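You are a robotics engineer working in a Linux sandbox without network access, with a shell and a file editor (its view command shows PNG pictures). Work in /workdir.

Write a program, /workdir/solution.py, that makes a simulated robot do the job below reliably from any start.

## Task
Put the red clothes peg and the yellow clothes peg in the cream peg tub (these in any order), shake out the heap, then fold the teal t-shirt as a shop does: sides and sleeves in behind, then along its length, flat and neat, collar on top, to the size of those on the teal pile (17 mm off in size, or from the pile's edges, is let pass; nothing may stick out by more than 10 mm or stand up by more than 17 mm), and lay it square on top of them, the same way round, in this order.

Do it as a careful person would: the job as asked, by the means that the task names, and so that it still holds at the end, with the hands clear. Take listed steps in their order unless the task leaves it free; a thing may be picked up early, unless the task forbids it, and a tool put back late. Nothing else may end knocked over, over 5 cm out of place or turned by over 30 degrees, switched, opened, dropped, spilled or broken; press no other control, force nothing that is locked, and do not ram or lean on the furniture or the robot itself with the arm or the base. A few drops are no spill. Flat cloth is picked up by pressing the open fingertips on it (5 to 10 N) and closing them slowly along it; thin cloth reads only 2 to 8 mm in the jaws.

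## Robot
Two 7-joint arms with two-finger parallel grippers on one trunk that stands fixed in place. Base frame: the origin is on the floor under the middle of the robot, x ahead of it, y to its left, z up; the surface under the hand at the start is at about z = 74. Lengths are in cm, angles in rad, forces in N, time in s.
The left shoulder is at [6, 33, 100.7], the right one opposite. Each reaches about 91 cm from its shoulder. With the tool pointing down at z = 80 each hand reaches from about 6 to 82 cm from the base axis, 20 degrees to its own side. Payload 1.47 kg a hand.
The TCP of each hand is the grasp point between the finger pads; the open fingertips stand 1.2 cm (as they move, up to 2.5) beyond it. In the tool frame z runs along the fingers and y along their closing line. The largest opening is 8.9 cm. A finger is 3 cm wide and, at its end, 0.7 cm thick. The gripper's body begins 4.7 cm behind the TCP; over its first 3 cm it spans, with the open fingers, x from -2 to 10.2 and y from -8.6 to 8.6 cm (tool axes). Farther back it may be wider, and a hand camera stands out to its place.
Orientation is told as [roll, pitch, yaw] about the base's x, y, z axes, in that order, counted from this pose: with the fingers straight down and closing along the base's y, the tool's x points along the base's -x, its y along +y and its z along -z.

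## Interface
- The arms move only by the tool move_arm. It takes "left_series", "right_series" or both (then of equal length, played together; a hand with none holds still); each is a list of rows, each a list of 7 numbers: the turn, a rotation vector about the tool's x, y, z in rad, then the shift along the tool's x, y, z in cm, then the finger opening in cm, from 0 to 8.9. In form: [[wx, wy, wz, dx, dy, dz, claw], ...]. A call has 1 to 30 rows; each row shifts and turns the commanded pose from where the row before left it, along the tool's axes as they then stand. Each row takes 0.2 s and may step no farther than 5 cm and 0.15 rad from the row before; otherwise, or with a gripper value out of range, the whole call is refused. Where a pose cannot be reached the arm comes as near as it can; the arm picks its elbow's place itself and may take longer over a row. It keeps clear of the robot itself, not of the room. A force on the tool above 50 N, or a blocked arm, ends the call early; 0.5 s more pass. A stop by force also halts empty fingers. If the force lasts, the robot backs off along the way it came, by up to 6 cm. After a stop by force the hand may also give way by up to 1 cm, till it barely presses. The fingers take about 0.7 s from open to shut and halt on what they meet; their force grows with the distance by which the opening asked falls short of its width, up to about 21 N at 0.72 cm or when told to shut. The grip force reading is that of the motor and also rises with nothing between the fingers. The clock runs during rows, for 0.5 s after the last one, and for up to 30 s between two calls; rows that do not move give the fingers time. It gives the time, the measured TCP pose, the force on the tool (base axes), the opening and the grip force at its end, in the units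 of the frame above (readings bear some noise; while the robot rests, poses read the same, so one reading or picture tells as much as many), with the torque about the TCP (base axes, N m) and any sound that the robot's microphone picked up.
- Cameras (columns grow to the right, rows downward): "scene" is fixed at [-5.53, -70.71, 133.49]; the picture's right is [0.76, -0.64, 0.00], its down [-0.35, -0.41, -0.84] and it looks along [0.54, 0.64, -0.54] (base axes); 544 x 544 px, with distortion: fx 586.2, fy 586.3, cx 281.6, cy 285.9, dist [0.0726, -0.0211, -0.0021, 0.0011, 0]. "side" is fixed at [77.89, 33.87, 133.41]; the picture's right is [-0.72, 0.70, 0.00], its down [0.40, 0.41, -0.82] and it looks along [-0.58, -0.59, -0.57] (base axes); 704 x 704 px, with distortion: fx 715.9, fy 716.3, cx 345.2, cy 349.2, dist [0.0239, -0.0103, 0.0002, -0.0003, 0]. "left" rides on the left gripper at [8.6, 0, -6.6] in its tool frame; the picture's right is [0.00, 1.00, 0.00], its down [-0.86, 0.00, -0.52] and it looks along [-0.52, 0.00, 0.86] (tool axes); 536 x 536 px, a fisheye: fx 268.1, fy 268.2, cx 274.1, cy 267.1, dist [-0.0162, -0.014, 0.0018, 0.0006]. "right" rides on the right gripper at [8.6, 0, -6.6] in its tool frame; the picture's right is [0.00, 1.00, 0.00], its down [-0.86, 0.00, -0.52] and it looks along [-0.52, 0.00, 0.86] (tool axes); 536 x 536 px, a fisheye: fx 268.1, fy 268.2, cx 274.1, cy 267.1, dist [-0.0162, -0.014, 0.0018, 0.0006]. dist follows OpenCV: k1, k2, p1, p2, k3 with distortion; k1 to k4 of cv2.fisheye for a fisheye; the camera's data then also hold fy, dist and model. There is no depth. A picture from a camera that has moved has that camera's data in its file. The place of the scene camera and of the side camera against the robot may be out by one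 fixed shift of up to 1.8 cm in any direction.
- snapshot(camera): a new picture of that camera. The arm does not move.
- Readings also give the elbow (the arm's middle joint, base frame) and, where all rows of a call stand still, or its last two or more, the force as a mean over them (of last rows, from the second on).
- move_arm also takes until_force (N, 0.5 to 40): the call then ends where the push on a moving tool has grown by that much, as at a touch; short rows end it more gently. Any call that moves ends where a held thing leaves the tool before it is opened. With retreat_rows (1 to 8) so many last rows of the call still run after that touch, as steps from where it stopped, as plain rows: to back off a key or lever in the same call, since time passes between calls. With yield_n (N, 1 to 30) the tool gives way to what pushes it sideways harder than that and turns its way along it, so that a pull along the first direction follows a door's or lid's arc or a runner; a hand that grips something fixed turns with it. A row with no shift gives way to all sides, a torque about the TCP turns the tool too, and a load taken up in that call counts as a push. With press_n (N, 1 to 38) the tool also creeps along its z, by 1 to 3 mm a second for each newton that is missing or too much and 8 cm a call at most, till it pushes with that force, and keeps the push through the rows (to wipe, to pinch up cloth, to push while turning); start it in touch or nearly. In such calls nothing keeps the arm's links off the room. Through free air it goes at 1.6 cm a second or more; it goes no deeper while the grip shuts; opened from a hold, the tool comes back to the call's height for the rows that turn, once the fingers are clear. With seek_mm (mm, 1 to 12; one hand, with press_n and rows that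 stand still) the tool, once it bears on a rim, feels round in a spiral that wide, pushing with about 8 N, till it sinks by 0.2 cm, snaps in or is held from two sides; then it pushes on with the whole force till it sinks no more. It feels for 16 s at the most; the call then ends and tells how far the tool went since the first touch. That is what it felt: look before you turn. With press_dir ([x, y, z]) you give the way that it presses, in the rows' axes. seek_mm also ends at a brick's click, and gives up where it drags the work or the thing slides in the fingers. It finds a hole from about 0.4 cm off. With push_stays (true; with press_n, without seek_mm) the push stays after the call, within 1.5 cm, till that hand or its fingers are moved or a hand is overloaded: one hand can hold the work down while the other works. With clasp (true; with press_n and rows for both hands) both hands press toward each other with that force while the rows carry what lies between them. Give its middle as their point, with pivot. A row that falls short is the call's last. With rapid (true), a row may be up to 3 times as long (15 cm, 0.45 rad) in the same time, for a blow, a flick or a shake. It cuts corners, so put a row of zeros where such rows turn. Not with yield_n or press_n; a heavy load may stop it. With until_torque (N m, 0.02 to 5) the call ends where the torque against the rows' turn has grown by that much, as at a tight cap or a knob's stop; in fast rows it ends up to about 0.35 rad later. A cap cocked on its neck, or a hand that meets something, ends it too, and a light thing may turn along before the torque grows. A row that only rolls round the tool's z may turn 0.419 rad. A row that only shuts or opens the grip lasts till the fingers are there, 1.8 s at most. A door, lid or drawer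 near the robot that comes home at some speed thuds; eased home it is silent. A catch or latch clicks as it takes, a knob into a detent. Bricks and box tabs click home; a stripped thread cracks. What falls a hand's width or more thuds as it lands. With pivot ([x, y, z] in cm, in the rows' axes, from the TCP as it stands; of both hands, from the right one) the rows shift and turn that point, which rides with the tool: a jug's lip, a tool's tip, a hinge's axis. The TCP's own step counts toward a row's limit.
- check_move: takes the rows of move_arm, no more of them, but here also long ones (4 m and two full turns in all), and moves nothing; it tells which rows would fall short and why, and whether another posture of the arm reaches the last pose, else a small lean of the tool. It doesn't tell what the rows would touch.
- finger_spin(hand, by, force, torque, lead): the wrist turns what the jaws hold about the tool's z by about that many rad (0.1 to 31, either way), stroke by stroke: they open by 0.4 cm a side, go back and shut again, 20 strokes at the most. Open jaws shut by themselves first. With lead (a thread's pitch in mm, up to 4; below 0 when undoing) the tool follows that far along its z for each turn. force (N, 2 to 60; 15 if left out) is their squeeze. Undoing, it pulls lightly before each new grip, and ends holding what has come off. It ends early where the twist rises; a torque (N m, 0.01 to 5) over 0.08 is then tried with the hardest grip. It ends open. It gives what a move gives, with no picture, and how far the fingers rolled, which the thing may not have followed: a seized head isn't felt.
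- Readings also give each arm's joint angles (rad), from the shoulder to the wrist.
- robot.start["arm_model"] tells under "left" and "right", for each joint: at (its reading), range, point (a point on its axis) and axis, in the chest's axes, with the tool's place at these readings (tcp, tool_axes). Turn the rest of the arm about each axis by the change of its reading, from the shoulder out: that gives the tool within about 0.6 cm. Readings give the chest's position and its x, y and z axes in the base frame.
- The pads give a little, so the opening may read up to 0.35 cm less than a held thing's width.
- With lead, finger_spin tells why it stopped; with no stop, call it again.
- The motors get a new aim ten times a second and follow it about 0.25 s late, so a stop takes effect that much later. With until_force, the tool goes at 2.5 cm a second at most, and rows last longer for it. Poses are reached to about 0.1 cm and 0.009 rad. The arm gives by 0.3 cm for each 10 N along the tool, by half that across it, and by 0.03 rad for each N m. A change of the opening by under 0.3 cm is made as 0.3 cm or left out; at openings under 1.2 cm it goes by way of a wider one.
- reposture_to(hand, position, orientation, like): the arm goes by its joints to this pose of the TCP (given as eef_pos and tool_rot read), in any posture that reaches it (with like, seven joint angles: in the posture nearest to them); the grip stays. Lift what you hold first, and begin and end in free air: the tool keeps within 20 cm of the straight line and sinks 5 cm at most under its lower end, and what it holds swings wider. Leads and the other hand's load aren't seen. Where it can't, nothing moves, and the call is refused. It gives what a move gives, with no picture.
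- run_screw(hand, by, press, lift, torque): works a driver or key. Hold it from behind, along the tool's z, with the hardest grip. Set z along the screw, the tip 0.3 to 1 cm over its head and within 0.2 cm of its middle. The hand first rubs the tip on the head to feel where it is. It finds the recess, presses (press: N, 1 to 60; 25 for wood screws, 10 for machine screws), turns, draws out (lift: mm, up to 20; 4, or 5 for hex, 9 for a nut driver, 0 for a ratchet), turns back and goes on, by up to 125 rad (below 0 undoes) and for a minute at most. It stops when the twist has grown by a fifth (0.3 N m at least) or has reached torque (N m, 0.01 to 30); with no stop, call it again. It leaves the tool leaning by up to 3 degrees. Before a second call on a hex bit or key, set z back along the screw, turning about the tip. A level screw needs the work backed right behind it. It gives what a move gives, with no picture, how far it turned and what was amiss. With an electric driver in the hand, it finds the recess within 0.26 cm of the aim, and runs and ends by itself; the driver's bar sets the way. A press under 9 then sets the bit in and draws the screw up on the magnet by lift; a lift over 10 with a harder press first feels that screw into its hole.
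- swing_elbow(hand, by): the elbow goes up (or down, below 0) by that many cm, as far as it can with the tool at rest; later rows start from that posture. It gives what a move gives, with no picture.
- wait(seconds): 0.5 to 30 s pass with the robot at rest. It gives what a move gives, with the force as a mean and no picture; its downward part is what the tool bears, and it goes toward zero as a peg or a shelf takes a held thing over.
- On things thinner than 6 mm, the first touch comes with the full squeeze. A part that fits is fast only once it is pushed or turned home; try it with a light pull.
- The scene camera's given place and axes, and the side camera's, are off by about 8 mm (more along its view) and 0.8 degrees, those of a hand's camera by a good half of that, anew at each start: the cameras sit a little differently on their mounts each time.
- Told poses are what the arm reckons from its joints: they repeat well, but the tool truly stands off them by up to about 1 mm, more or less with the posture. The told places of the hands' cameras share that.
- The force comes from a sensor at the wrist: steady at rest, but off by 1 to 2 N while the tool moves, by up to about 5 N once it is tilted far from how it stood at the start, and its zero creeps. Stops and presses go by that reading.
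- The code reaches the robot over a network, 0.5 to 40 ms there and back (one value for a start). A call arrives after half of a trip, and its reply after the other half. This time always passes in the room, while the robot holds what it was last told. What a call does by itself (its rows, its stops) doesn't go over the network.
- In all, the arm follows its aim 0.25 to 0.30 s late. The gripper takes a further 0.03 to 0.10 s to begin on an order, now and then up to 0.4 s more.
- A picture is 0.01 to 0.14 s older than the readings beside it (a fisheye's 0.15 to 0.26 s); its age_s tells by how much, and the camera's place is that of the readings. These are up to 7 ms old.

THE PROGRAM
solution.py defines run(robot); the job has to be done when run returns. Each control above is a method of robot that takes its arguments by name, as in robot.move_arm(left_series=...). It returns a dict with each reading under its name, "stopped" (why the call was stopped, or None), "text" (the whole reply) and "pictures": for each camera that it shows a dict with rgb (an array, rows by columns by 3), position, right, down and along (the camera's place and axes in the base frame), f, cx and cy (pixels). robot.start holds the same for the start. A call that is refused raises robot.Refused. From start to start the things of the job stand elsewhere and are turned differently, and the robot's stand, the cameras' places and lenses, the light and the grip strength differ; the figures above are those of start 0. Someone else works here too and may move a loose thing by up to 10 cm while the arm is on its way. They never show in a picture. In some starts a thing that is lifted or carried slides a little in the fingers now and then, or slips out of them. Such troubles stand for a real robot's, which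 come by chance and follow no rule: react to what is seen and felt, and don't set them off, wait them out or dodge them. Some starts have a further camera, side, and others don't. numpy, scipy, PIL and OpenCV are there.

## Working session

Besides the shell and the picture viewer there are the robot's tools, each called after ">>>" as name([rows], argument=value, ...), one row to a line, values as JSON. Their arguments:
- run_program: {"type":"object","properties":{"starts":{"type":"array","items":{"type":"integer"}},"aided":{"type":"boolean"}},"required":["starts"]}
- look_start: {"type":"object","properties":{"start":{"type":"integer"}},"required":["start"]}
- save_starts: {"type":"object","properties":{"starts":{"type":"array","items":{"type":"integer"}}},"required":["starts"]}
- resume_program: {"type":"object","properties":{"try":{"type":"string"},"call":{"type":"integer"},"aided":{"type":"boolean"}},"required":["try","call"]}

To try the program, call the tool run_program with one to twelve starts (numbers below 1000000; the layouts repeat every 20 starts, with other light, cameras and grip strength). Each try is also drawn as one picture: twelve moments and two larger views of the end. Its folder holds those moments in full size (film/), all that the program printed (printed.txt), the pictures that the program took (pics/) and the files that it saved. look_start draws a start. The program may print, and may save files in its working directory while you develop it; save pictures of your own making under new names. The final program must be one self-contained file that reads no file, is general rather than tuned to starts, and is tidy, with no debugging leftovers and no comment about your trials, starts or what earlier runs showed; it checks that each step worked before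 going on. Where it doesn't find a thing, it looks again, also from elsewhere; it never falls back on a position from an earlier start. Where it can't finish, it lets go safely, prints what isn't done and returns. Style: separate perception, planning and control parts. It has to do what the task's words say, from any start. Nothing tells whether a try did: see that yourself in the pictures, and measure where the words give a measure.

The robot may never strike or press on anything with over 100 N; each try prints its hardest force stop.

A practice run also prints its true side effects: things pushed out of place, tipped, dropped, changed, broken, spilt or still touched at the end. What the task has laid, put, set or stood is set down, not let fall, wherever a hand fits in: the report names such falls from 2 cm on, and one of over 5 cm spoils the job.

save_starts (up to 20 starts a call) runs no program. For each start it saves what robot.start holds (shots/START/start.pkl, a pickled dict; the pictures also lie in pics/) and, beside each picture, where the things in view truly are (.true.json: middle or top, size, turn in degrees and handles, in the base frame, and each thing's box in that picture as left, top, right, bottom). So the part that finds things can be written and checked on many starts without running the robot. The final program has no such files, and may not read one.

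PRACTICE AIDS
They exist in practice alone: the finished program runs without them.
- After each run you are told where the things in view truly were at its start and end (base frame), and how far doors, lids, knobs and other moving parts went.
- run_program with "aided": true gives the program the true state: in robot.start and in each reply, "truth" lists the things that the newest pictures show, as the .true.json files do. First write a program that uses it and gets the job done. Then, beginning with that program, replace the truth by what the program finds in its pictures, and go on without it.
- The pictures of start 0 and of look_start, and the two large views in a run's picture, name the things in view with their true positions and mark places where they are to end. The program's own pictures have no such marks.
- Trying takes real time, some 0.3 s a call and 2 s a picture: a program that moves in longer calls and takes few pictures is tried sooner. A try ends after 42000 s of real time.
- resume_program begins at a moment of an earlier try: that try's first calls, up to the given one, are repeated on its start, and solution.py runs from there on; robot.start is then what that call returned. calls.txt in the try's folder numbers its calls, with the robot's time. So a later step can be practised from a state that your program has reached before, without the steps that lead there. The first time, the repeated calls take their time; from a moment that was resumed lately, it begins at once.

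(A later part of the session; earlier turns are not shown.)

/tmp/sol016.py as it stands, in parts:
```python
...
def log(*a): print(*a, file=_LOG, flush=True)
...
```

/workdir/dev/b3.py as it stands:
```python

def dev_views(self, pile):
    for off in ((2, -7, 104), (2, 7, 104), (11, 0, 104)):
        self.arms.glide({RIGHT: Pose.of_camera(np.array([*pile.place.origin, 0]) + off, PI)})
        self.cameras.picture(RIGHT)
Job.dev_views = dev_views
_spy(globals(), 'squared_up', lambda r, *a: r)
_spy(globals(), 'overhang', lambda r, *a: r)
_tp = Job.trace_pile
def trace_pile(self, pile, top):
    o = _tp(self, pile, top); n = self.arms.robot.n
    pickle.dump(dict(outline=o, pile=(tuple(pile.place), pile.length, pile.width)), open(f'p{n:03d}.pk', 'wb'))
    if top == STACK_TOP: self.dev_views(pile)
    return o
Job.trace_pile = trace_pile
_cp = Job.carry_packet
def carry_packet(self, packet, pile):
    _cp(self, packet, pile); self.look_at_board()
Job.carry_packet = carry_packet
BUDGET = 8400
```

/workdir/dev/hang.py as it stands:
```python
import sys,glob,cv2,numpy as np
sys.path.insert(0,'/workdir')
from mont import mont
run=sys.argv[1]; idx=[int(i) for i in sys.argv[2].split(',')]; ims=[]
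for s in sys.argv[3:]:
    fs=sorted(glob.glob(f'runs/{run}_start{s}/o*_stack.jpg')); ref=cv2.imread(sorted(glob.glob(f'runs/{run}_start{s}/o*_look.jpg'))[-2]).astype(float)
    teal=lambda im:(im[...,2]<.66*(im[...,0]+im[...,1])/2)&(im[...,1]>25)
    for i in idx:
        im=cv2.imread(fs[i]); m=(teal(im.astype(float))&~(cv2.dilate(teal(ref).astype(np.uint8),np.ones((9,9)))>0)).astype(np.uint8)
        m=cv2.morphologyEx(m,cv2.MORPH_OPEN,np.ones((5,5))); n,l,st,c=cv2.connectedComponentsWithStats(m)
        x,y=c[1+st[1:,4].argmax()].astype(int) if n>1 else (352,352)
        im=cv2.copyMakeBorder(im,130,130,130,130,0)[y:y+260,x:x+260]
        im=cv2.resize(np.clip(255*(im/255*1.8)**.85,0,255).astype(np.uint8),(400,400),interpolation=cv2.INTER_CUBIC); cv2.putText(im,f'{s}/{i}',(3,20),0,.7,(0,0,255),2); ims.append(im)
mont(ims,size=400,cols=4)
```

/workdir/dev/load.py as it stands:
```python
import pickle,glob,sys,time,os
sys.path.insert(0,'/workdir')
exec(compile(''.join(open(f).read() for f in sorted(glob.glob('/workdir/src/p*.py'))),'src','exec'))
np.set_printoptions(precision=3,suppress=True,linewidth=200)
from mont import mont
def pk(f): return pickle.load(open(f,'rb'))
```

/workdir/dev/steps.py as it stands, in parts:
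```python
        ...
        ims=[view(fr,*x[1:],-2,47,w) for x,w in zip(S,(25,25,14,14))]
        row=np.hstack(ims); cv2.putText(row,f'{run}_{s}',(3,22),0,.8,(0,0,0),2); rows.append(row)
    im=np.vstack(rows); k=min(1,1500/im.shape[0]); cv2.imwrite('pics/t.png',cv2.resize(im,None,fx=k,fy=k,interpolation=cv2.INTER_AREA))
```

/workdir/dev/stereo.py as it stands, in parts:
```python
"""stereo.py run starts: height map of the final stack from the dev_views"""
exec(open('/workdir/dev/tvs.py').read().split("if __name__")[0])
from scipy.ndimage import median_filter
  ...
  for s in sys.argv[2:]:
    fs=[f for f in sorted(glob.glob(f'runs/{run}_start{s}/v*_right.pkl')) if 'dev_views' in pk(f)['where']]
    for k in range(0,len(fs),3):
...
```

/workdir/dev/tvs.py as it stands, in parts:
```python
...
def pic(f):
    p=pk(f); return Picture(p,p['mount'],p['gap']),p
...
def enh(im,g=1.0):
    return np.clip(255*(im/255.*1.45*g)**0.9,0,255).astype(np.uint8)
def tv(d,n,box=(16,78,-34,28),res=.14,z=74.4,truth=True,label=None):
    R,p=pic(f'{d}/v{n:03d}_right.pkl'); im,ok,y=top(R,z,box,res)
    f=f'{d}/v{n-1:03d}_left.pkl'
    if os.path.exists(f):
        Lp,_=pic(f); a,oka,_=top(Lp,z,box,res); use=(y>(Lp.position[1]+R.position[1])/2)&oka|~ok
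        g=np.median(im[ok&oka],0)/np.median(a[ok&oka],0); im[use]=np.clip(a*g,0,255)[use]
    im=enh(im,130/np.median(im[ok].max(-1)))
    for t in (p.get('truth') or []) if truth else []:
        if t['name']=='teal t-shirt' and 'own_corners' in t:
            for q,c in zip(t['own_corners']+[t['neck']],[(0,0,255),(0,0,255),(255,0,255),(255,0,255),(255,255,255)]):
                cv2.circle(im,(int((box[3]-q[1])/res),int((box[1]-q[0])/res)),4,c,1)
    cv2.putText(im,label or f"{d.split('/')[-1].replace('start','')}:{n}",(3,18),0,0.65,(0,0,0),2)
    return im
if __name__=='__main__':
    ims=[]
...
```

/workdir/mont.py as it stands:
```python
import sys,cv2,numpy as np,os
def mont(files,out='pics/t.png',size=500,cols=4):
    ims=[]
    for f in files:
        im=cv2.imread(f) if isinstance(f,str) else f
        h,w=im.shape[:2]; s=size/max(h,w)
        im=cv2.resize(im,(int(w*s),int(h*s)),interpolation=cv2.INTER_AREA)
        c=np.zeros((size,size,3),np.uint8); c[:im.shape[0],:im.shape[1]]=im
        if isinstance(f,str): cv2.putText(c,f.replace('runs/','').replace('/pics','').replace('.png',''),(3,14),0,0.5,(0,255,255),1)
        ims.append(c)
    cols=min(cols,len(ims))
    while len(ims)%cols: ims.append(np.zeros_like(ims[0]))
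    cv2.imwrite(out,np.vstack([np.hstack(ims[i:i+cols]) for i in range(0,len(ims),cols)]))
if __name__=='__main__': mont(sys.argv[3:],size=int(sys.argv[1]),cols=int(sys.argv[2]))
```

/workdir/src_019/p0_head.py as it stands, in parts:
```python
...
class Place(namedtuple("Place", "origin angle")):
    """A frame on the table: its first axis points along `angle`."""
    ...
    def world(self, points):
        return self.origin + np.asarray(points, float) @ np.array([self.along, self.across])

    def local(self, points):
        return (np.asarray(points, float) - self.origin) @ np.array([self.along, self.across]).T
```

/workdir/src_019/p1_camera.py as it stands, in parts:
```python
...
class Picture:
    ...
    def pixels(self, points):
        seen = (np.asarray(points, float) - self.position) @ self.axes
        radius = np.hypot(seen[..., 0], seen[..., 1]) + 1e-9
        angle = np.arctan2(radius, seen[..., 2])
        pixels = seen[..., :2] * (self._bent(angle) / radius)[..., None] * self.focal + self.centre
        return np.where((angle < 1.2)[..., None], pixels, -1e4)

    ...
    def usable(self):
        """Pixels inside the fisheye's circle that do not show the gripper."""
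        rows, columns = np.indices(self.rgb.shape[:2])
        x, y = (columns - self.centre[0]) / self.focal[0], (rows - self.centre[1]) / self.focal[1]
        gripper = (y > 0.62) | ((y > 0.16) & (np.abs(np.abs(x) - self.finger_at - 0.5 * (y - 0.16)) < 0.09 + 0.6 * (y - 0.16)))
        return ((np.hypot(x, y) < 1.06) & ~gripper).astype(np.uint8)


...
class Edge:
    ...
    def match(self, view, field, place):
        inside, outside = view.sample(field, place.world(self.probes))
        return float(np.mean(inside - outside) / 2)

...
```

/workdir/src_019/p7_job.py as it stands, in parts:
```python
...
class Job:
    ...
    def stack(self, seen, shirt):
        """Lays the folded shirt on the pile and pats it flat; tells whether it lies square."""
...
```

>>> run_program(starts=[101,105,108,111,114,115,116,117,102,104,112,113], aided=true)

```text
start 101: the program ran to its end; ended at 238 s after 180 calls; force stops 0; side effects: none; picture: runs/019_start101/film.png
truly, at the start (base frame, cm): red clothes peg middle [38.3, -33.5, 75.6], turned -95.0 degrees; peg tub top [49.2, -38.2, 75.2], turned -99.0 degrees; yellow clothes peg middle [35.2, -39.7, 75.6], turned -104.0 degrees; teal t-shirt middle [44.9, 0.3, 77.0], its own corners (two of the hem, then the upper outer ends) [[37.8, -0.5, 74.2], [43.3, 0.1, 74.1], [48.5, -9.9, 74.1], [38.9, 7.8, 74.1]], the middle of its top edge [53.5, -2.4, 74.4], 20% lying open; folded teal t-shirt middle [39.1, -55.0, 77.9], turned -97.0 degrees; folded teal t-shirt middle [40.1, -55.4, 75.8], turned -100.0 degrees; plywood shirt board middle [40.6, -48.5, 74.4], turned -99.0 degrees; cream peg tub middle [49.2, -38.2, 76.8], turned -99.0 degrees
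truly, at the end (base frame, cm): red clothes peg middle [49.6, -36.8, 76.0], turned -99.0 degrees; peg tub top [49.1, -38.5, 75.2], turned -99.0 degrees; yellow clothes peg middle [48.9, -40.1, 76.0], turned -98.0 degrees; teal t-shirt middle [39.1, -54.3, 80.0], its own corners (two of the hem, then the upper outer ends) [[50.1, -44.3, 75.0], [47.3, -61.6, 80.1], [40.2, -60.3, 79.9], [43.0, -54.9, 79.9]], the middle of its top edge [49.4, -56.3, 79.1], 29% lying open; folded teal t-shirt middle [38.9, -55.3, 77.9], turned -97.0 degrees; folded teal t-shirt middle [39.9, -55.7, 75.8], turned -100.0 degrees; plywood shirt board middle [40.5, -48.8, 74.4], turned -99.0 degrees; cream peg tub middle [49.1, -38.5, 76.8], turned -99.0 degrees; pink washing tub middle [60.5, 33.7, 77.5], turned 17.0 degrees
dev timeout

start 105: the program ran to its end; ended at 255 s after 196 calls; force stops 0; side effects: shop shirt is still touched; picture: runs/019_start105/film.png
truly, at the start (base frame, cm): red clothes peg middle [35.3, -33.8, 75.6], turned -80.0 degrees; peg tub top [47.1, -35.6, 75.2], turned -84.0 degrees; yellow clothes peg middle [35.9, -39.3, 75.6], turned -80.0 degrees; teal t-shirt middle [44.9, 0.3, 77.0], its own corners (two of the hem, then the upper outer ends) [[37.8, -0.5, 74.2], [43.3, 0.1, 74.1], [48.5, -9.9, 74.1], [38.9, 7.8, 74.1]], the middle of its top edge [53.5, -2.4, 74.4], 20% lying open; folded teal t-shirt middle [41.4, -54.5, 77.9], turned -83.0 degrees; folded teal t-shirt middle [42.6, -53.5, 75.8], turned -86.0 degrees; plywood shirt board middle [41.2, -47.8, 74.4], turned -84.0 degrees; cream peg tub middle [47.1, -35.6, 76.8], turned -84.0 degrees
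truly, at the end (base frame, cm): red clothes peg middle [47.1, -34.1, 76.0], turned -86.0 degrees; peg tub top [47.2, -35.8, 75.2], turned -84.0 degrees; yellow clothes peg middle [47.1, -37.4, 76.0], turned -85.0 degrees; teal t-shirt middle [33.2, 2.0, 75.6], its own corners (two of the hem, then the upper outer ends) [[41.4, -1.6, 74.4], [41.2, -2.5, 75.5], [43.7, -1.8, 74.4], [34.9, 0.4, 74.2]], the middle of its top edge [40.3, 6.0, 74.2], 22% lying open; pink washing tub middle [68.0, 32.1, 77.5], turned -6.0 degrees; cream peg tub middle [47.2, -35.8, 76.8], turned -84.0 degrees
dev timeout

start 108: the program ran to its end; ended at 257 s after 199 calls; force stops 0; side effects: shop shirt is still touched; picture: runs/019_start108/film.png
truly, at the start (base frame, cm): red clothes peg middle [37.8, -29.9, 75.6], turned 140.0 degrees; peg tub top [48.6, -34.7, 75.2], turned -88.0 degrees; yellow clothes peg middle [37.2, -37.6, 75.6], turned -84.0 degrees; teal t-shirt middle [43.1, -2.3, 77.0], its own corners (two of the hem, then the upper outer ends) [[50.2, -1.5, 74.2], [44.7, -2.1, 74.1], [39.5, 7.9, 74.1], [49.1, -9.8, 74.1]], the middle of its top edge [34.5, 0.4, 74.4], 20% lying open; folded teal t-shirt middle [41.9, -53.1, 77.9], turned -86.0 degrees; folded teal t-shirt middle [43.0, -52.5, 75.8], turned -89.0 degrees; plywood shirt board middle [42.1, -46.5, 74.4], turned -88.0 degrees; cream peg tub middle [48.6, -34.7, 76.8], turned -88.0 degrees
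truly, at the end (base frame, cm): red clothes peg middle [48.7, -33.2, 76.0], turned 92.0 degrees; peg tub top [48.7, -35.0, 75.2], turned -88.0 degrees; yellow clothes peg middle [49.0, -36.5, 76.0], turned -88.0 degrees; teal t-shirt middle [43.2, -52.8, 105.4], its own corners (two of the hem, then the upper outer ends) [[39.5, -49.8, 94.0], [37.2, -53.0, 94.0], [40.5, -59.9, 94.3], [44.1, -54.6, 101.8]], the middle of its top edge [45.0, -54.6, 95.6], 13% lying open; folded teal t-shirt middle [41.8, -53.4, 77.9], turned -87.0 degrees; folded teal t-shirt middle [43.0, -52.8, 75.8], turned -89.0 degrees
dev timeout

start 111: the program ran to its end; ended at 265 s after 197 calls; force stops 0; side effects: shop shirt is still touched; picture: runs/019_start111/film.png
truly, at the start (base frame, cm): red clothes peg middle [37.7, -38.2, 75.6], turned -126.0 degrees; peg tub top [47.1, -40.9, 75.2], turned -89.0 degrees; yellow clothes peg middle [35.7, -43.6, 75.6], turned -85.0 degrees; teal t-shirt middle [43.1, -7.3, 77.0], its own corners (two of the hem, then the upper outer ends) [[50.2, -6.5, 74.2], [44.7, -7.1, 74.1], [39.5, 2.9, 74.1], [49.1, -14.8, 74.1]], the middle of its top edge [34.5, -4.6, 74.4], 20% lying open; folded teal t-shirt middle [40.0, -59.2, 77.9], turned -88.0 degrees; folded teal t-shirt middle [41.0, -58.7, 75.8], turned -90.0 degrees; plywood shirt board middle [40.4, -52.5, 74.4], turned -89.0 degrees; cream peg tub middle [47.1, -40.9, 76.8], turned -89.0 degrees
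truly, at the end (base frame, cm): red clothes peg middle [47.6, -39.6, 76.0], turned -88.0 degrees; peg tub top [47.4, -41.3, 75.2], turned -89.0 degrees; yellow clothes peg middle [47.6, -42.9, 76.0], turned -89.0 degrees; teal t-shirt middle [38.7, -60.0, 80.1], its own corners (two of the hem, then the upper outer ends) [[50.2, -55.7, 79.8], [48.5, -65.4, 79.8], [39.0, -67.3, 80.0], [42.9, -62.6, 81.0]], the middle of its top edge [50.3, -59.8, 79.3], 27% lying open; folded teal t-shirt middle [40.1, -59.6, 77.9], turned -88.0 degrees; folded teal t-shirt middle [41.1, -59.1, 75.8], turned -91.0 degrees; plywood shirt board middle [40.5, -52.9, 74.4], turned -89.0 degrees; cream peg tub middle [47.4, -41.3, 76.8], turned -89.0 degrees
dev timeout

start 114: the program ran to its end; ended at 244 s after 177 calls; force stops 0; side effects: shirt board was pushed out of place; shop shirt is still touched; picture: runs/019_start114/film.png
truly, at the start (base frame, cm): red clothes peg middle [37.5, -32.4, 75.6], turned -92.0 degrees; peg tub top [48.6, -36.6, 75.2], turned -96.0 degrees; yellow clothes peg middle [36.9, -37.9, 75.6], turned -92.0 degrees; teal t-shirt middle [43.1, -2.2, 77.0], its own corners (two of the hem, then the upper outer ends) [[50.2, -1.5, 74.2], [44.7, -2.1, 74.1], [39.5, 7.9, 74.1], [49.1, -9.8, 74.1]], the middle of its top edge [34.5, 0.4, 74.4], 20% lying open; folded teal t-shirt middle [39.2, -53.9, 77.9], turned -95.0 degrees; folded teal t-shirt middle [40.2, -54.1, 75.8], turned -97.0 degrees; plywood shirt board middle [40.4, -47.3, 74.4], turned -96.0 degrees; cream peg tub middle [48.6, -36.6, 76.8], turned -96.0 degrees
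truly, at the end (base frame, cm): red clothes peg middle [53.6, -20.1, 76.0], turned -97.0 degrees; peg tub top [53.5, -21.8, 75.2], turned -97.0 degrees; yellow clothes peg middle [53.3, -23.4, 76.0], turned -95.0 degrees; teal t-shirt middle [42.9, -38.7, 80.1], its own corners (two of the hem, then the upper outer ends) [[54.4, -33.0, 79.8], [52.6, -47.1, 79.8], [44.4, -44.8, 79.8], [46.6, -41.8, 81.3]], the middle of its top edge [54.3, -39.5, 79.1], 28% lying open; folded teal t-shirt middle [43.9, -38.9, 77.9], turned -95.0 degrees; plywood shirt board middle [45.2, -32.3, 74.4], turned -97.0 degrees; folded teal t-shirt middle [44.9, -39.1, 75.8], turned -98.0 degrees; cream peg tub middle [53.5, -21.8, 76.8], turned -97.0 degrees
dev timeout

start 115: the program ran to its end; ended at 207 s after 151 calls; force stops 0; side effects: shirt board was pushed out of place; shop shirt is still touched; picture: runs/019_start115/film.png
truly, at the start (base frame, cm): red clothes peg middle [34.7, -35.4, 75.6], turned -76.0 degrees; peg tub top [46.6, -36.5, 75.2], turned -80.0 degrees; yellow clothes peg middle [35.7, -40.9, 75.6], turned -76.0 degrees; teal t-shirt middle [44.9, 0.3, 77.0], its own corners (two of the hem, then the upper outer ends) [[37.8, -0.5, 74.2], [43.3, 0.1, 74.1], [48.5, -9.9, 74.1], [38.9, 7.8, 74.1]], the middle of its top edge [53.5, -2.4, 74.4], 20% lying open; cream peg tub middle [46.6, -36.5, 76.8], turned -80.0 degrees; plywood shirt board middle [41.6, -49.0, 74.4], turned -80.0 degrees; folded teal t-shirt middle [42.2, -55.6, 77.9], turned -79.0 degrees; folded teal t-shirt middle [43.3, -54.4, 75.8], turned -82.0 degrees
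truly, at the end (base frame, cm): red clothes peg middle [46.8, -18.1, 76.0], turned -80.0 degrees; peg tub top [47.2, -19.9, 75.2], turned -81.0 degrees; yellow clothes peg middle [47.3, -21.3, 76.0], turned -80.0 degrees; teal t-shirt middle [41.8, -39.2, 80.4], its own corners (two of the hem, then the upper outer ends) [[51.7, -31.6, 79.8], [51.0, -42.7, 79.6], [43.1, -44.2, 81.3], [47.1, -41.2, 82.1]], the middle of its top edge [52.7, -38.0, 79.1], 27% lying open; folded teal t-shirt middle [42.7, -39.0, 77.9], turned -80.0 degrees; plywood shirt board middle [42.1, -32.3, 74.4], turned -81.0 degrees; folded teal t-shirt middle [43.8, -37.8, 75.8], turned -82.0 degrees; cream peg tub middle [47.2, -19.9, 76.8], turned -81.0 degrees
dev timeout

start 116: the program ran to its end; ended at 239 s after 171 calls; force stops 0; side effects: shirt board was pushed out of place; picture: runs/019_start116/film.png
truly, at the start (base frame, cm): red clothes peg middle [37.5, -32.1, 75.6], turned -85.0 degrees; peg tub top [49.1, -34.9, 75.2], turned -89.0 degrees; yellow clothes peg middle [37.6, -37.6, 75.6], turned -85.0 degrees; teal t-shirt middle [43.1, -2.2, 77.0], its own corners (two of the hem, then the upper outer ends) [[50.2, -1.5, 74.2], [44.7, -2.1, 74.1], [39.5, 7.9, 74.1], [49.1, -9.8, 74.1]], the middle of its top edge [34.5, 0.4, 74.4], 20% lying open; folded teal t-shirt middle [41.8, -53.2, 77.9], turned -88.0 degrees; folded teal t-shirt middle [42.8, -52.7, 75.8], turned -91.0 degrees; plywood shirt board middle [42.2, -46.5, 74.4], turned -89.0 degrees; cream peg tub middle [49.1, -34.9, 76.8], turned -89.0 degrees
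truly, at the end (base frame, cm): red clothes peg middle [51.4, -18.8, 76.0], turned -91.0 degrees; peg tub top [51.3, -20.6, 75.2], turned -89.0 degrees; yellow clothes peg middle [51.6, -22.2, 76.0], turned -89.0 degrees; teal t-shirt middle [41.8, -38.8, 80.2], its own corners (two of the hem, then the upper outer ends) [[52.4, -33.4, 79.1], [52.9, -43.2, 79.4], [41.7, -44.6, 79.9], [44.9, -41.7, 81.4]], the middle of its top edge [53.2, -38.9, 79.2], 27% lying open; folded teal t-shirt middle [44.0, -38.8, 77.9], turned -88.0 degrees; folded teal t-shirt middle [45.0, -38.4, 75.8], turned -91.0 degrees; plywood shirt board middle [44.5, -32.2, 74.4], turned -89.0 degrees; cream peg tub middle [51.3, -20.6, 76.8], turned -89.0 degrees
dev timeout

start 117: the program ran to its end; ended at 253 s after 189 calls; force stops 0; side effects: shop shirt is still touched; picture: runs/019_start117/film.png
truly, at the start (base frame, cm): red clothes peg middle [34.6, -39.5, 75.6], turned -82.0 degrees; peg tub top [46.3, -41.7, 75.2], turned -86.0 degrees; yellow clothes peg middle [35.0, -45.0, 75.6], turned -82.0 degrees; teal t-shirt middle [44.9, -4.7, 77.0], its own corners (two of the hem, then the upper outer ends) [[37.8, -5.5, 74.2], [43.3, -4.9, 74.1], [48.5, -14.9, 74.1], [38.9, 2.8, 74.1]], the middle of its top edge [53.5, -7.4, 74.4], 20% lying open; folded teal t-shirt middle [40.0, -60.4, 77.9], turned -85.0 degrees; folded teal t-shirt middle [41.2, -59.6, 75.8], turned -88.0 degrees; plywood shirt board middle [40.0, -53.7, 74.4], turned -86.0 degrees; cream peg tub middle [46.3, -41.7, 76.8], turned -86.0 degrees
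truly, at the end (base frame, cm): red clothes peg middle [46.5, -40.2, 76.0], turned -87.0 degrees; peg tub top [46.3, -42.1, 75.2], turned -86.0 degrees; yellow clothes peg middle [46.7, -43.5, 76.0], turned -86.0 degrees; teal t-shirt middle [32.3, 0.9, 76.5], its own corners (two of the hem, then the upper outer ends) [[42.3, -2.5, 74.2], [40.8, -1.8, 75.4], [38.6, 0.1, 76.0], [34.2, 3.3, 74.7]], the middle of its top edge [39.4, 7.5, 74.5], 19% lying open
dev timeout

start 102: the program ran to its end; ended at 258 s after 191 calls; force stops 0; side effects: shop shirt is still touched; picture: runs/019_start102/film.png
truly, at the start (base frame, cm): red clothes peg middle [36.0, -35.6, 75.6], turned -85.0 degrees; peg tub top [47.5, -38.5, 75.2], turned -89.0 degrees; yellow clothes peg middle [36.1, -41.1, 75.6], turned -85.0 degrees; teal t-shirt middle [44.9, -4.7, 77.0], its own corners (two of the hem, then the upper outer ends) [[37.8, -5.5, 74.2], [43.3, -4.9, 74.1], [48.5, -14.9, 74.1], [38.9, 2.8, 74.1]], the middle of its top edge [53.5, -7.4, 74.4], 20% lying open; folded teal t-shirt middle [40.2, -56.8, 77.9], turned -88.0 degrees; folded teal t-shirt middle [41.2, -56.3, 75.8], turned -91.0 degrees; plywood shirt board middle [40.6, -50.1, 74.4], turned -89.0 degrees; cream peg tub middle [47.5, -38.5, 76.8], turned -89.0 degrees; pink washing tub middle [67.0, 27.5, 77.5], turned -1.0 degrees
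truly, at the end (base frame, cm): red clothes peg middle [47.9, -37.0, 76.0], turned -89.0 degrees; peg tub top [47.7, -38.9, 75.2], turned -90.0 degrees; yellow clothes peg middle [47.8, -40.3, 76.0], turned -89.0 degrees; teal t-shirt middle [33.1, 0.4, 76.5], its own corners (two of the hem, then the upper outer ends) [[39.6, -3.0, 74.2], [44.4, -6.0, 74.2], [37.2, -0.9, 76.5], [39.2, 2.7, 74.4]], the middle of its top edge [40.7, 6.0, 75.0], 20% lying open; cream peg tub middle [47.7, -38.9, 76.8], turned -90.0 degrees
dev timeout

start 104: the program ran to its end; ended at 246 s after 184 calls; force stops 0; side effects: none; picture: runs/019_start104/film.png
truly, at the start (base frame, cm): red clothes peg middle [38.2, -33.7, 75.6], turned -88.0 degrees; peg tub top [49.6, -37.1, 75.2], turned -92.0 degrees; yellow clothes peg middle [38.0, -39.1, 75.6], turned -88.0 degrees; teal t-shirt middle [44.9, 0.3, 77.0], its own corners (two of the hem, then the upper outer ends) [[37.8, -0.5, 74.2], [43.3, 0.1, 74.1], [48.5, -9.9, 74.1], [38.9, 7.8, 74.1]], the middle of its top edge [53.5, -2.4, 74.4], 20% lying open; folded teal t-shirt middle [41.3, -55.0, 77.9], turned -91.0 degrees; folded teal t-shirt middle [42.3, -54.8, 75.8], turned -94.0 degrees; plywood shirt board middle [42.1, -48.3, 74.4], turned -92.0 degrees; cream peg tub middle [49.6, -37.1, 76.8], turned -92.0 degrees
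truly, at the end (base frame, cm): red clothes peg middle [49.6, -35.6, 76.0], turned -93.0 degrees; peg tub top [49.4, -37.4, 75.2], turned -92.0 degrees; yellow clothes peg middle [49.0, -38.9, 76.0], turned -90.0 degrees; teal t-shirt middle [40.1, -55.2, 80.1], its own corners (two of the hem, then the upper outer ends) [[50.7, -49.6, 79.6], [49.7, -59.6, 79.6], [42.4, -62.3, 80.1], [41.5, -52.4, 79.4]], the middle of its top edge [51.4, -55.9, 79.1], 28% lying open; folded teal t-shirt middle [41.2, -55.3, 77.9], turned -91.0 degrees; folded teal t-shirt middle [42.2, -55.0, 75.8], turned -93.0 degrees; plywood shirt board middle [42.0, -48.6, 74.4], turned -92.0 degrees; cream peg tub middle [49.4, -37.4, 76.8], turned -92.0 degrees

start 112: the program ran to its end; ended at 265 s after 196 calls; force stops 0; side effects: none; picture: runs/019_start112/film.png
truly, at the start (base frame, cm): red clothes peg middle [42.2, -37.5, 75.6], turned -86.0 degrees; peg tub top [53.7, -40.6, 75.2], turned -90.0 degrees; yellow clothes peg middle [39.8, -42.5, 75.6], turned -92.0 degrees; teal t-shirt middle [48.1, -7.3, 77.0], its own corners (two of the hem, then the upper outer ends) [[55.2, -6.5, 74.2], [49.7, -7.1, 74.1], [44.5, 2.9, 74.1], [54.1, -14.8, 74.1]], the middle of its top edge [39.5, -4.6, 74.4], 20% lying open; folded teal t-shirt middle [46.1, -58.7, 77.9], turned -89.0 degrees; folded teal t-shirt middle [47.1, -58.3, 75.8], turned -91.0 degrees; plywood shirt board middle [46.7, -52.0, 74.4], turned -90.0 degrees; cream peg tub middle [53.7, -40.6, 76.8], turned -90.0 degrees
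truly, at the end (base frame, cm): red clothes peg middle [53.9, -39.4, 76.0], turned -90.0 degrees; peg tub top [53.7, -41.1, 75.2], turned -91.0 degrees; yellow clothes peg middle [53.8, -42.7, 76.0], turned -90.0 degrees; teal t-shirt middle [44.5, -59.0, 80.2], its own corners (two of the hem, then the upper outer ends) [[54.8, -54.0, 79.1], [54.7, -62.9, 79.9], [44.1, -62.6, 80.0], [48.5, -61.7, 81.0]], the middle of its top edge [56.4, -59.8, 79.2], 27% lying open; folded teal t-shirt middle [45.9, -59.2, 77.9], turned -90.0 degrees; folded teal t-shirt middle [46.9, -58.8, 75.8], turned -92.0 degrees; plywood shirt board middle [46.5, -52.5, 74.4], turned -91.0 degrees; cream peg tub middle [53.7, -41.1, 76.8], turned -91.0 degrees

start 113: the program ran to its end; ended at 271 s after 201 calls; force stops 0; side effects: shop shirt is still touched; picture: runs/019_start113/film.png
truly, at the start (base frame, cm): red clothes peg middle [37.2, -38.1, 75.6], turned -92.0 degrees; peg tub top [48.3, -42.3, 75.2], turned -96.0 degrees; yellow clothes peg middle [37.6, -42.8, 75.6], turned 75.0 degrees; teal t-shirt middle [43.1, -7.2, 77.0], its own corners (two of the hem, then the upper outer ends) [[50.2, -6.5, 74.2], [44.7, -7.1, 74.1], [39.5, 2.9, 74.1], [49.1, -14.8, 74.1]], the middle of its top edge [34.5, -4.6, 74.4], 20% lying open; folded teal t-shirt middle [38.9, -59.6, 77.9], turned -95.0 degrees; cream peg tub middle [48.3, -42.3, 76.8], turned -96.0 degrees; plywood shirt board middle [40.1, -53.0, 74.4], turned -96.0 degrees; folded teal t-shirt middle [39.9, -59.8, 75.8], turned -97.0 degrees; pink washing tub middle [63.4, 26.5, 77.5], turned -8.0 degrees
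truly, at the end (base frame, cm): red clothes peg middle [48.6, -40.8, 76.0], turned -93.0 degrees; peg tub top [48.3, -42.6, 75.2], turned -95.0 degrees; yellow clothes peg middle [47.8, -44.1, 76.0], turned 86.0 degrees; teal t-shirt middle [41.2, -60.4, 107.2], its own corners (two of the hem, then the upper outer ends) [[37.3, -56.0, 92.9], [37.0, -65.3, 95.6], [38.0, -66.5, 103.0], [43.0, -64.2, 102.8]], the middle of its top edge [46.0, -63.0, 98.2], 13% lying open; folded teal t-shirt middle [39.2, -60.0, 77.9], turned -94.0 degrees; pink washing tub middle [63.4, 26.5, 77.5], turned -8.0 degrees; folded teal t-shirt middle [40.2, -60.1, 75.8], turned -96.0 degrees
dev timeout
```

```bash
cd /workdir; S="101 102 104 105 108 111 112 113 114 115 116 117"; for s in $S; do echo "== $s $(grep -c . runs/019_start$s/log.txt) $(grep -h 'overhang\|Mishap\|^END' runs/019_start$s/log.txt | cut -c1-90 | tr '\n' ' ')"; done; python - <<'EOF'
import re,glob,collections
T=collections.Counter();R=collections.Counter()
for d in glob.glob('/workdir/runs/019_start*'):
    t0=0
    for l in open(d+'/log.txt'):
        m=re.match(r'#\d+ t=([\d.]+) rt=(\d+) (?:n=\d+ )?(\S+)',l)
        if m: T[m[3]]+=float(m[1])-t0; R[m[3]]+=int(m[2]); t0=float(m[1])
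for k,v in R.most_common(): print(k,round(T[k]/12,1),round(v/12))
EOF
nproc; uptime
```

```text
== 101 167    > overhang 2.778684518117368 END 8400 
== 102 174    > overhang 1.6505703322593455 END 8584 
== 104 168    > overhang 0.9388714909985065 END 7684 
== 105 179    > overhang 1.944797401982802 END 8414 
== 108 180    > overhang 1.991485688901152 END 8467 
== 111 180    > overhang 1.8297810973695565 END 8616 
== 112 176    > overhang 0.7685641675496413 END 8313 
== 113 183    > overhang 2.217536250992314 END 8515 
== 114 158 END 8609 
== 115 139 END 8432 
== 116 155 END 8407 
== 117 172    > overhang 1.3033820622634469 END 8656 
fold/fold_over 32.1 2045
carry_packet/carry_packet 17.7 1345
spread_out/shake_out 16.7 1065
stack 20.8 860
shake_out/take_up 13.0 645
lay_by_hem/take_up 10.4 577
lay_by_hem/lay_down 7.7 489
take_off_pile 3.9 227
turn_round/take_up 4.0 178
take_off_pile/put_down 2.7 176
turn_round/lay_down 2.8 173
put_board_back/push_board 6.5 116
put_peg_away/set_peg_down 15.6 41
stack/push_board 7.7 36
put_peg_away/pick_peg 16.1 34
reposture 10.4 33
spread_out/look_at_shirt 9.0 30
fold_over/look_at_shirt 7.1 28
trace_pile/trace_pile 8.0 25
survey 8.4 19
look_at_pile/look_at_board 6.0 19
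put_pegs_away/put_peg_away 8.1 17
trace_pile/dev_views 4.4 13
survey/look_at_board 3.9 8
carry_packet/look_at_board 2.2 7
put_board_back/look_at_board 1.7 6
stack/look_at_shirt 1.6 5
turn_round/look_at_shirt 1.2 5
2
 20:24:35 up 18:34,  0 users,  load average: 0.28, 0.10, 0.03
```

```bash
cd /workdir && cat > dev/fin.py <<'EOF'
"""fin.py run tag starts... : stack in the pile frame; tag = name in 'where' of the picture (last one is used)"""
exec(open('/workdir/dev/tvs.py').read().split("if __name__")[0])
run,tag=sys.argv[1:3]; ims=[]
for s in sys.argv[3:]:
    d=f'runs/{run}_start{s}'
    fs=[f for f in sorted(glob.glob(d+'/v*_right.pkl')) if tag in pk(f)['where']]
    if not fs: continue
    P,p=pic(fs[-1]); T=p.get('truth') or []
    pile=[t for t in T if 'folded' in t['name'] and t['centre'][2]>77.3]
    if pile: c=np.array(pile[0]['centre'][:2]); a=np.radians(pile[0]['yaw']+90)
    else: c,a=pk(sorted(glob.glob(d+'/p*.pk'))[-1])['pile'][0]
    fr=Place(c,a); res=.06
    u,v=np.meshgrid(np.arange(15,-15,-res),np.arange(15,-15,-res),indexing='ij'); w=fr.world(np.stack([u,v],-1))
    im=cv2.remap(P.rgb,P.pixels(np.dstack([w,np.full_like(u,80.3)])).astype(np.float32),None,cv2.INTER_CUBIC)[...,::-1].copy()
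    im=enh(im,130/np.median(P.rgb[P.usable()>0].max(-1)))
    q=lambda x,y:(int((15-y)/res),int((15-x)/res))
    cv2.rectangle(im,q(11.45,9.45),q(-11.45,-9.45),(0,0,255),1)
    cv2.putText(im,f'{run}_{s}',(3,22),0,.8,(0,0,0),2); ims.append(im)
    for t in T:
        if t['name']=='teal t-shirt': print(s,'corners',fr.local(np.array(t['corners'])[:,:2]).round(1).tolist(),'top',t['top_z'],'neck',fr.local(t['neck'][:2]).round(1),'hem',fr.local(np.array(t['own_corners'])[:2,:2]).round(1).tolist())
mont(ims,size=400,cols=4 if len(ims)>6 else 3)
EOF
python dev/fin.py 019 carry_packet 101 102 104 105 108 111 112 113 114 115 116 117
```

```text
101 corners [[-9.6, -7.3], [10.5, -8.2], [10.1, 12.7], [-8.8, 8.9]] top 83.6 neck [10.5  0.2] hem [[9.8, 12.3], [9.0, -5.3]]
102 corners [[-10.5, 8.0], [-10.4, -7.6], [9.2, -9.7], [9.1, 10.4]] top 82.6 neck [10.3 -1. ] hem [[10.3, 7.8], [9.1, -4.2]]
104 corners [[-10.3, 8.3], [-10.7, -7.6], [9.6, -9.3], [8.3, 10.1]] top 82.4 neck [10.2 -0.6] hem [[9.4, 5.8], [8.5, -4.3]]
105 corners [[-9.8, 8.8], [-10.0, -8.1], [10.2, -8.7], [9.5, 9.8]] top 82.4 neck [10.7  0.1] hem [[9.5, 8.1], [8.4, -4.9]]
108 corners [[-10.2, 9.5], [-10.4, -8.7], [10.0, -8.9], [8.7, 12.5]] top 82.4 neck [10.8  0. ] hem [[8.7, 12.5], [8.7, -5.4]]
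111 corners [[-10.2, 8.6], [-10.7, -8.3], [7.0, -10.6], [8.4, 9.1]] top 82.6 neck [10.5 -0.5] hem [[10.3, 3.6], [8.1, -6.1]]
112 corners [[-10.7, 8.4], [-11.0, -7.4], [9.3, -8.5], [8.6, 9.4]] top 82.7 neck [10.4 -0.7] hem [[9.0, 5.0], [8.6, -4.0]]
113 corners [[-10.6, -8.6], [8.7, -10.9], [9.4, 10.8], [-10.6, 8.3]] top 82.3 neck [10.5  0.3] hem [[10.3, 8.9], [9.4, -7.6]]
115 corners [[-9.8, 8.7], [-10.1, -7.8], [9.1, -9.1], [9.3, 9.7]] top 83.1 neck [ 9.9 -0.7] hem [[10.1, 5.7], [7.5, -5.1]]
116 corners [[-10.7, 8.5], [-10.8, -7.4], [8.0, -8.3], [7.7, 10.0]] top 83.0 neck [ 9.2 -0.4] hem [[8.5, 5.1], [8.4, -4.5]]
117 corners [[-10.1, 8.7], [-10.3, -7.1], [10.2, -7.8], [9.0, 10.6]] top 82.9 neck [10.3  0.6] hem [[9.9, 6.8], [8.3, -2.5]]
```

View /workdir/pics/t.png

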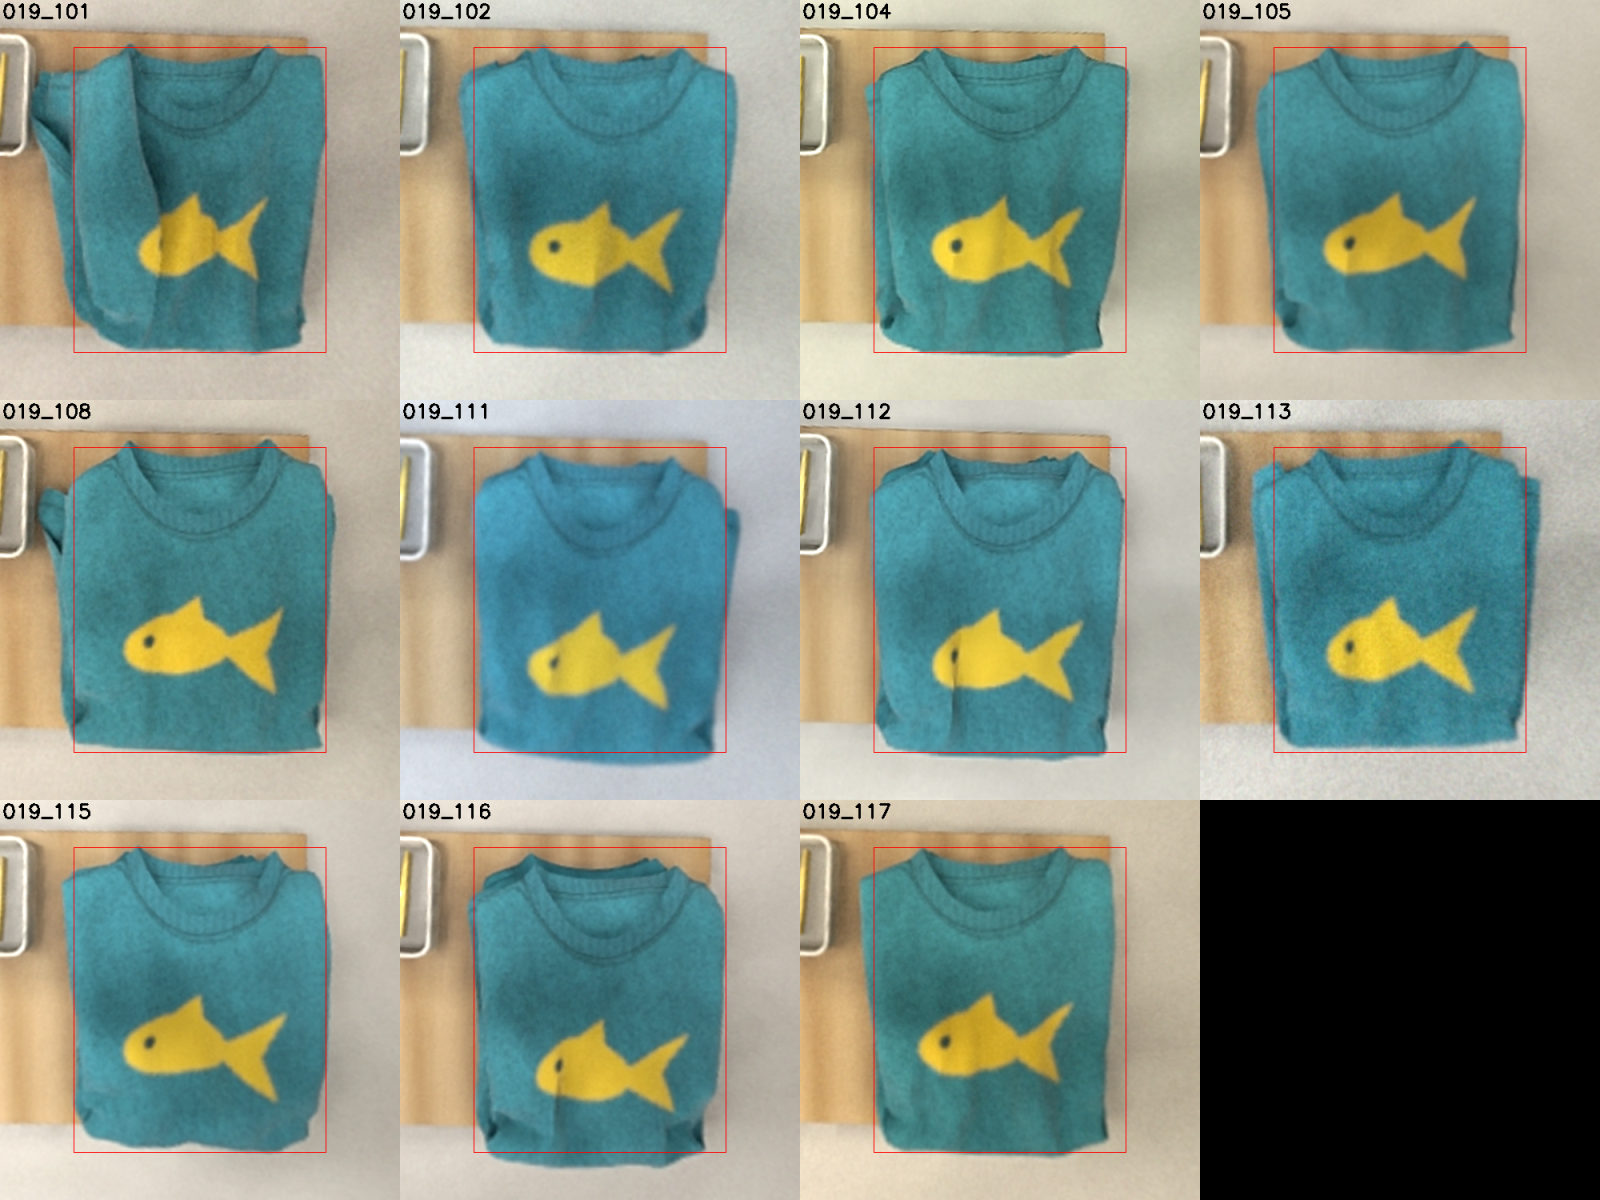

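```bash
cd /workdir && sed -i "s/o\*_stack.jpg/o*_carry_packet.jpg/; s/o\*_look.jpg'))\[-2\]/o*_look.jpg'))[0]/" dev/hang.py && ls runs/019_start108/o*; python dev/hang.py 019 0,1 101 108 113 111 104 112
```

```text
runs/019_start108/o051_look.jpg
runs/019_start108/o055_take_up.jpg
runs/019_start108/o057_shake_out.jpg
runs/019_start108/o059_shake_out.jpg
runs/019_start108/o061_shake_out.jpg
runs/019_start108/o063_shake_out.jpg
runs/019_start108/o068_look.jpg
runs/019_start108/o072_take_up.jpg
runs/019_start108/o074_lay_down.jpg
runs/019_start108/o076_lay_down.jpg
runs/019_start108/o080_look.jpg
runs/019_start108/o084_take_up.jpg
runs/019_start108/o086_lay_down.jpg
runs/019_start108/o088_lay_down.jpg
runs/019_start108/o093_look.jpg
runs/019_start108/o097_fold_over.jpg
runs/019_start108/o099_fold_over.jpg
runs/019_start108/o104_look.jpg
runs/019_start108/o108_fold_over.jpg
runs/019_start108/o110_fold_over.jpg
runs/019_start108/o115_look.jpg
runs/019_start108/o119_fold_over.jpg
runs/019_start108/o121_fold_over.jpg
runs/019_start108/o126_look.jpg
runs/019_start108/o129_look.jpg
runs/019_start108/o135_look.jpg
runs/019_start108/o138_look.jpg
runs/019_start108/o141_look.jpg
runs/019_start108/o145_look.jpg
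runs/019_start108/o149_carry_packet.jpg
runs/019_start108/o151_carry_packet.jpg
runs/019_start108/o153_carry_packet.jpg
runs/019_start108/o155_carry_packet.jpg
runs/019_start108/o158_look.jpg
runs/019_start108/o174_look.jpg
runs/019_start108/o177_look.jpg
runs/019_start108/o180_look.jpg
runs/019_start108/o183_look.jpg
runs/019_start108/o186_look.jpg
runs/019_start108/o197_take_off_pile.jpg
runs/019_start108/o199_put_down.jpg
```

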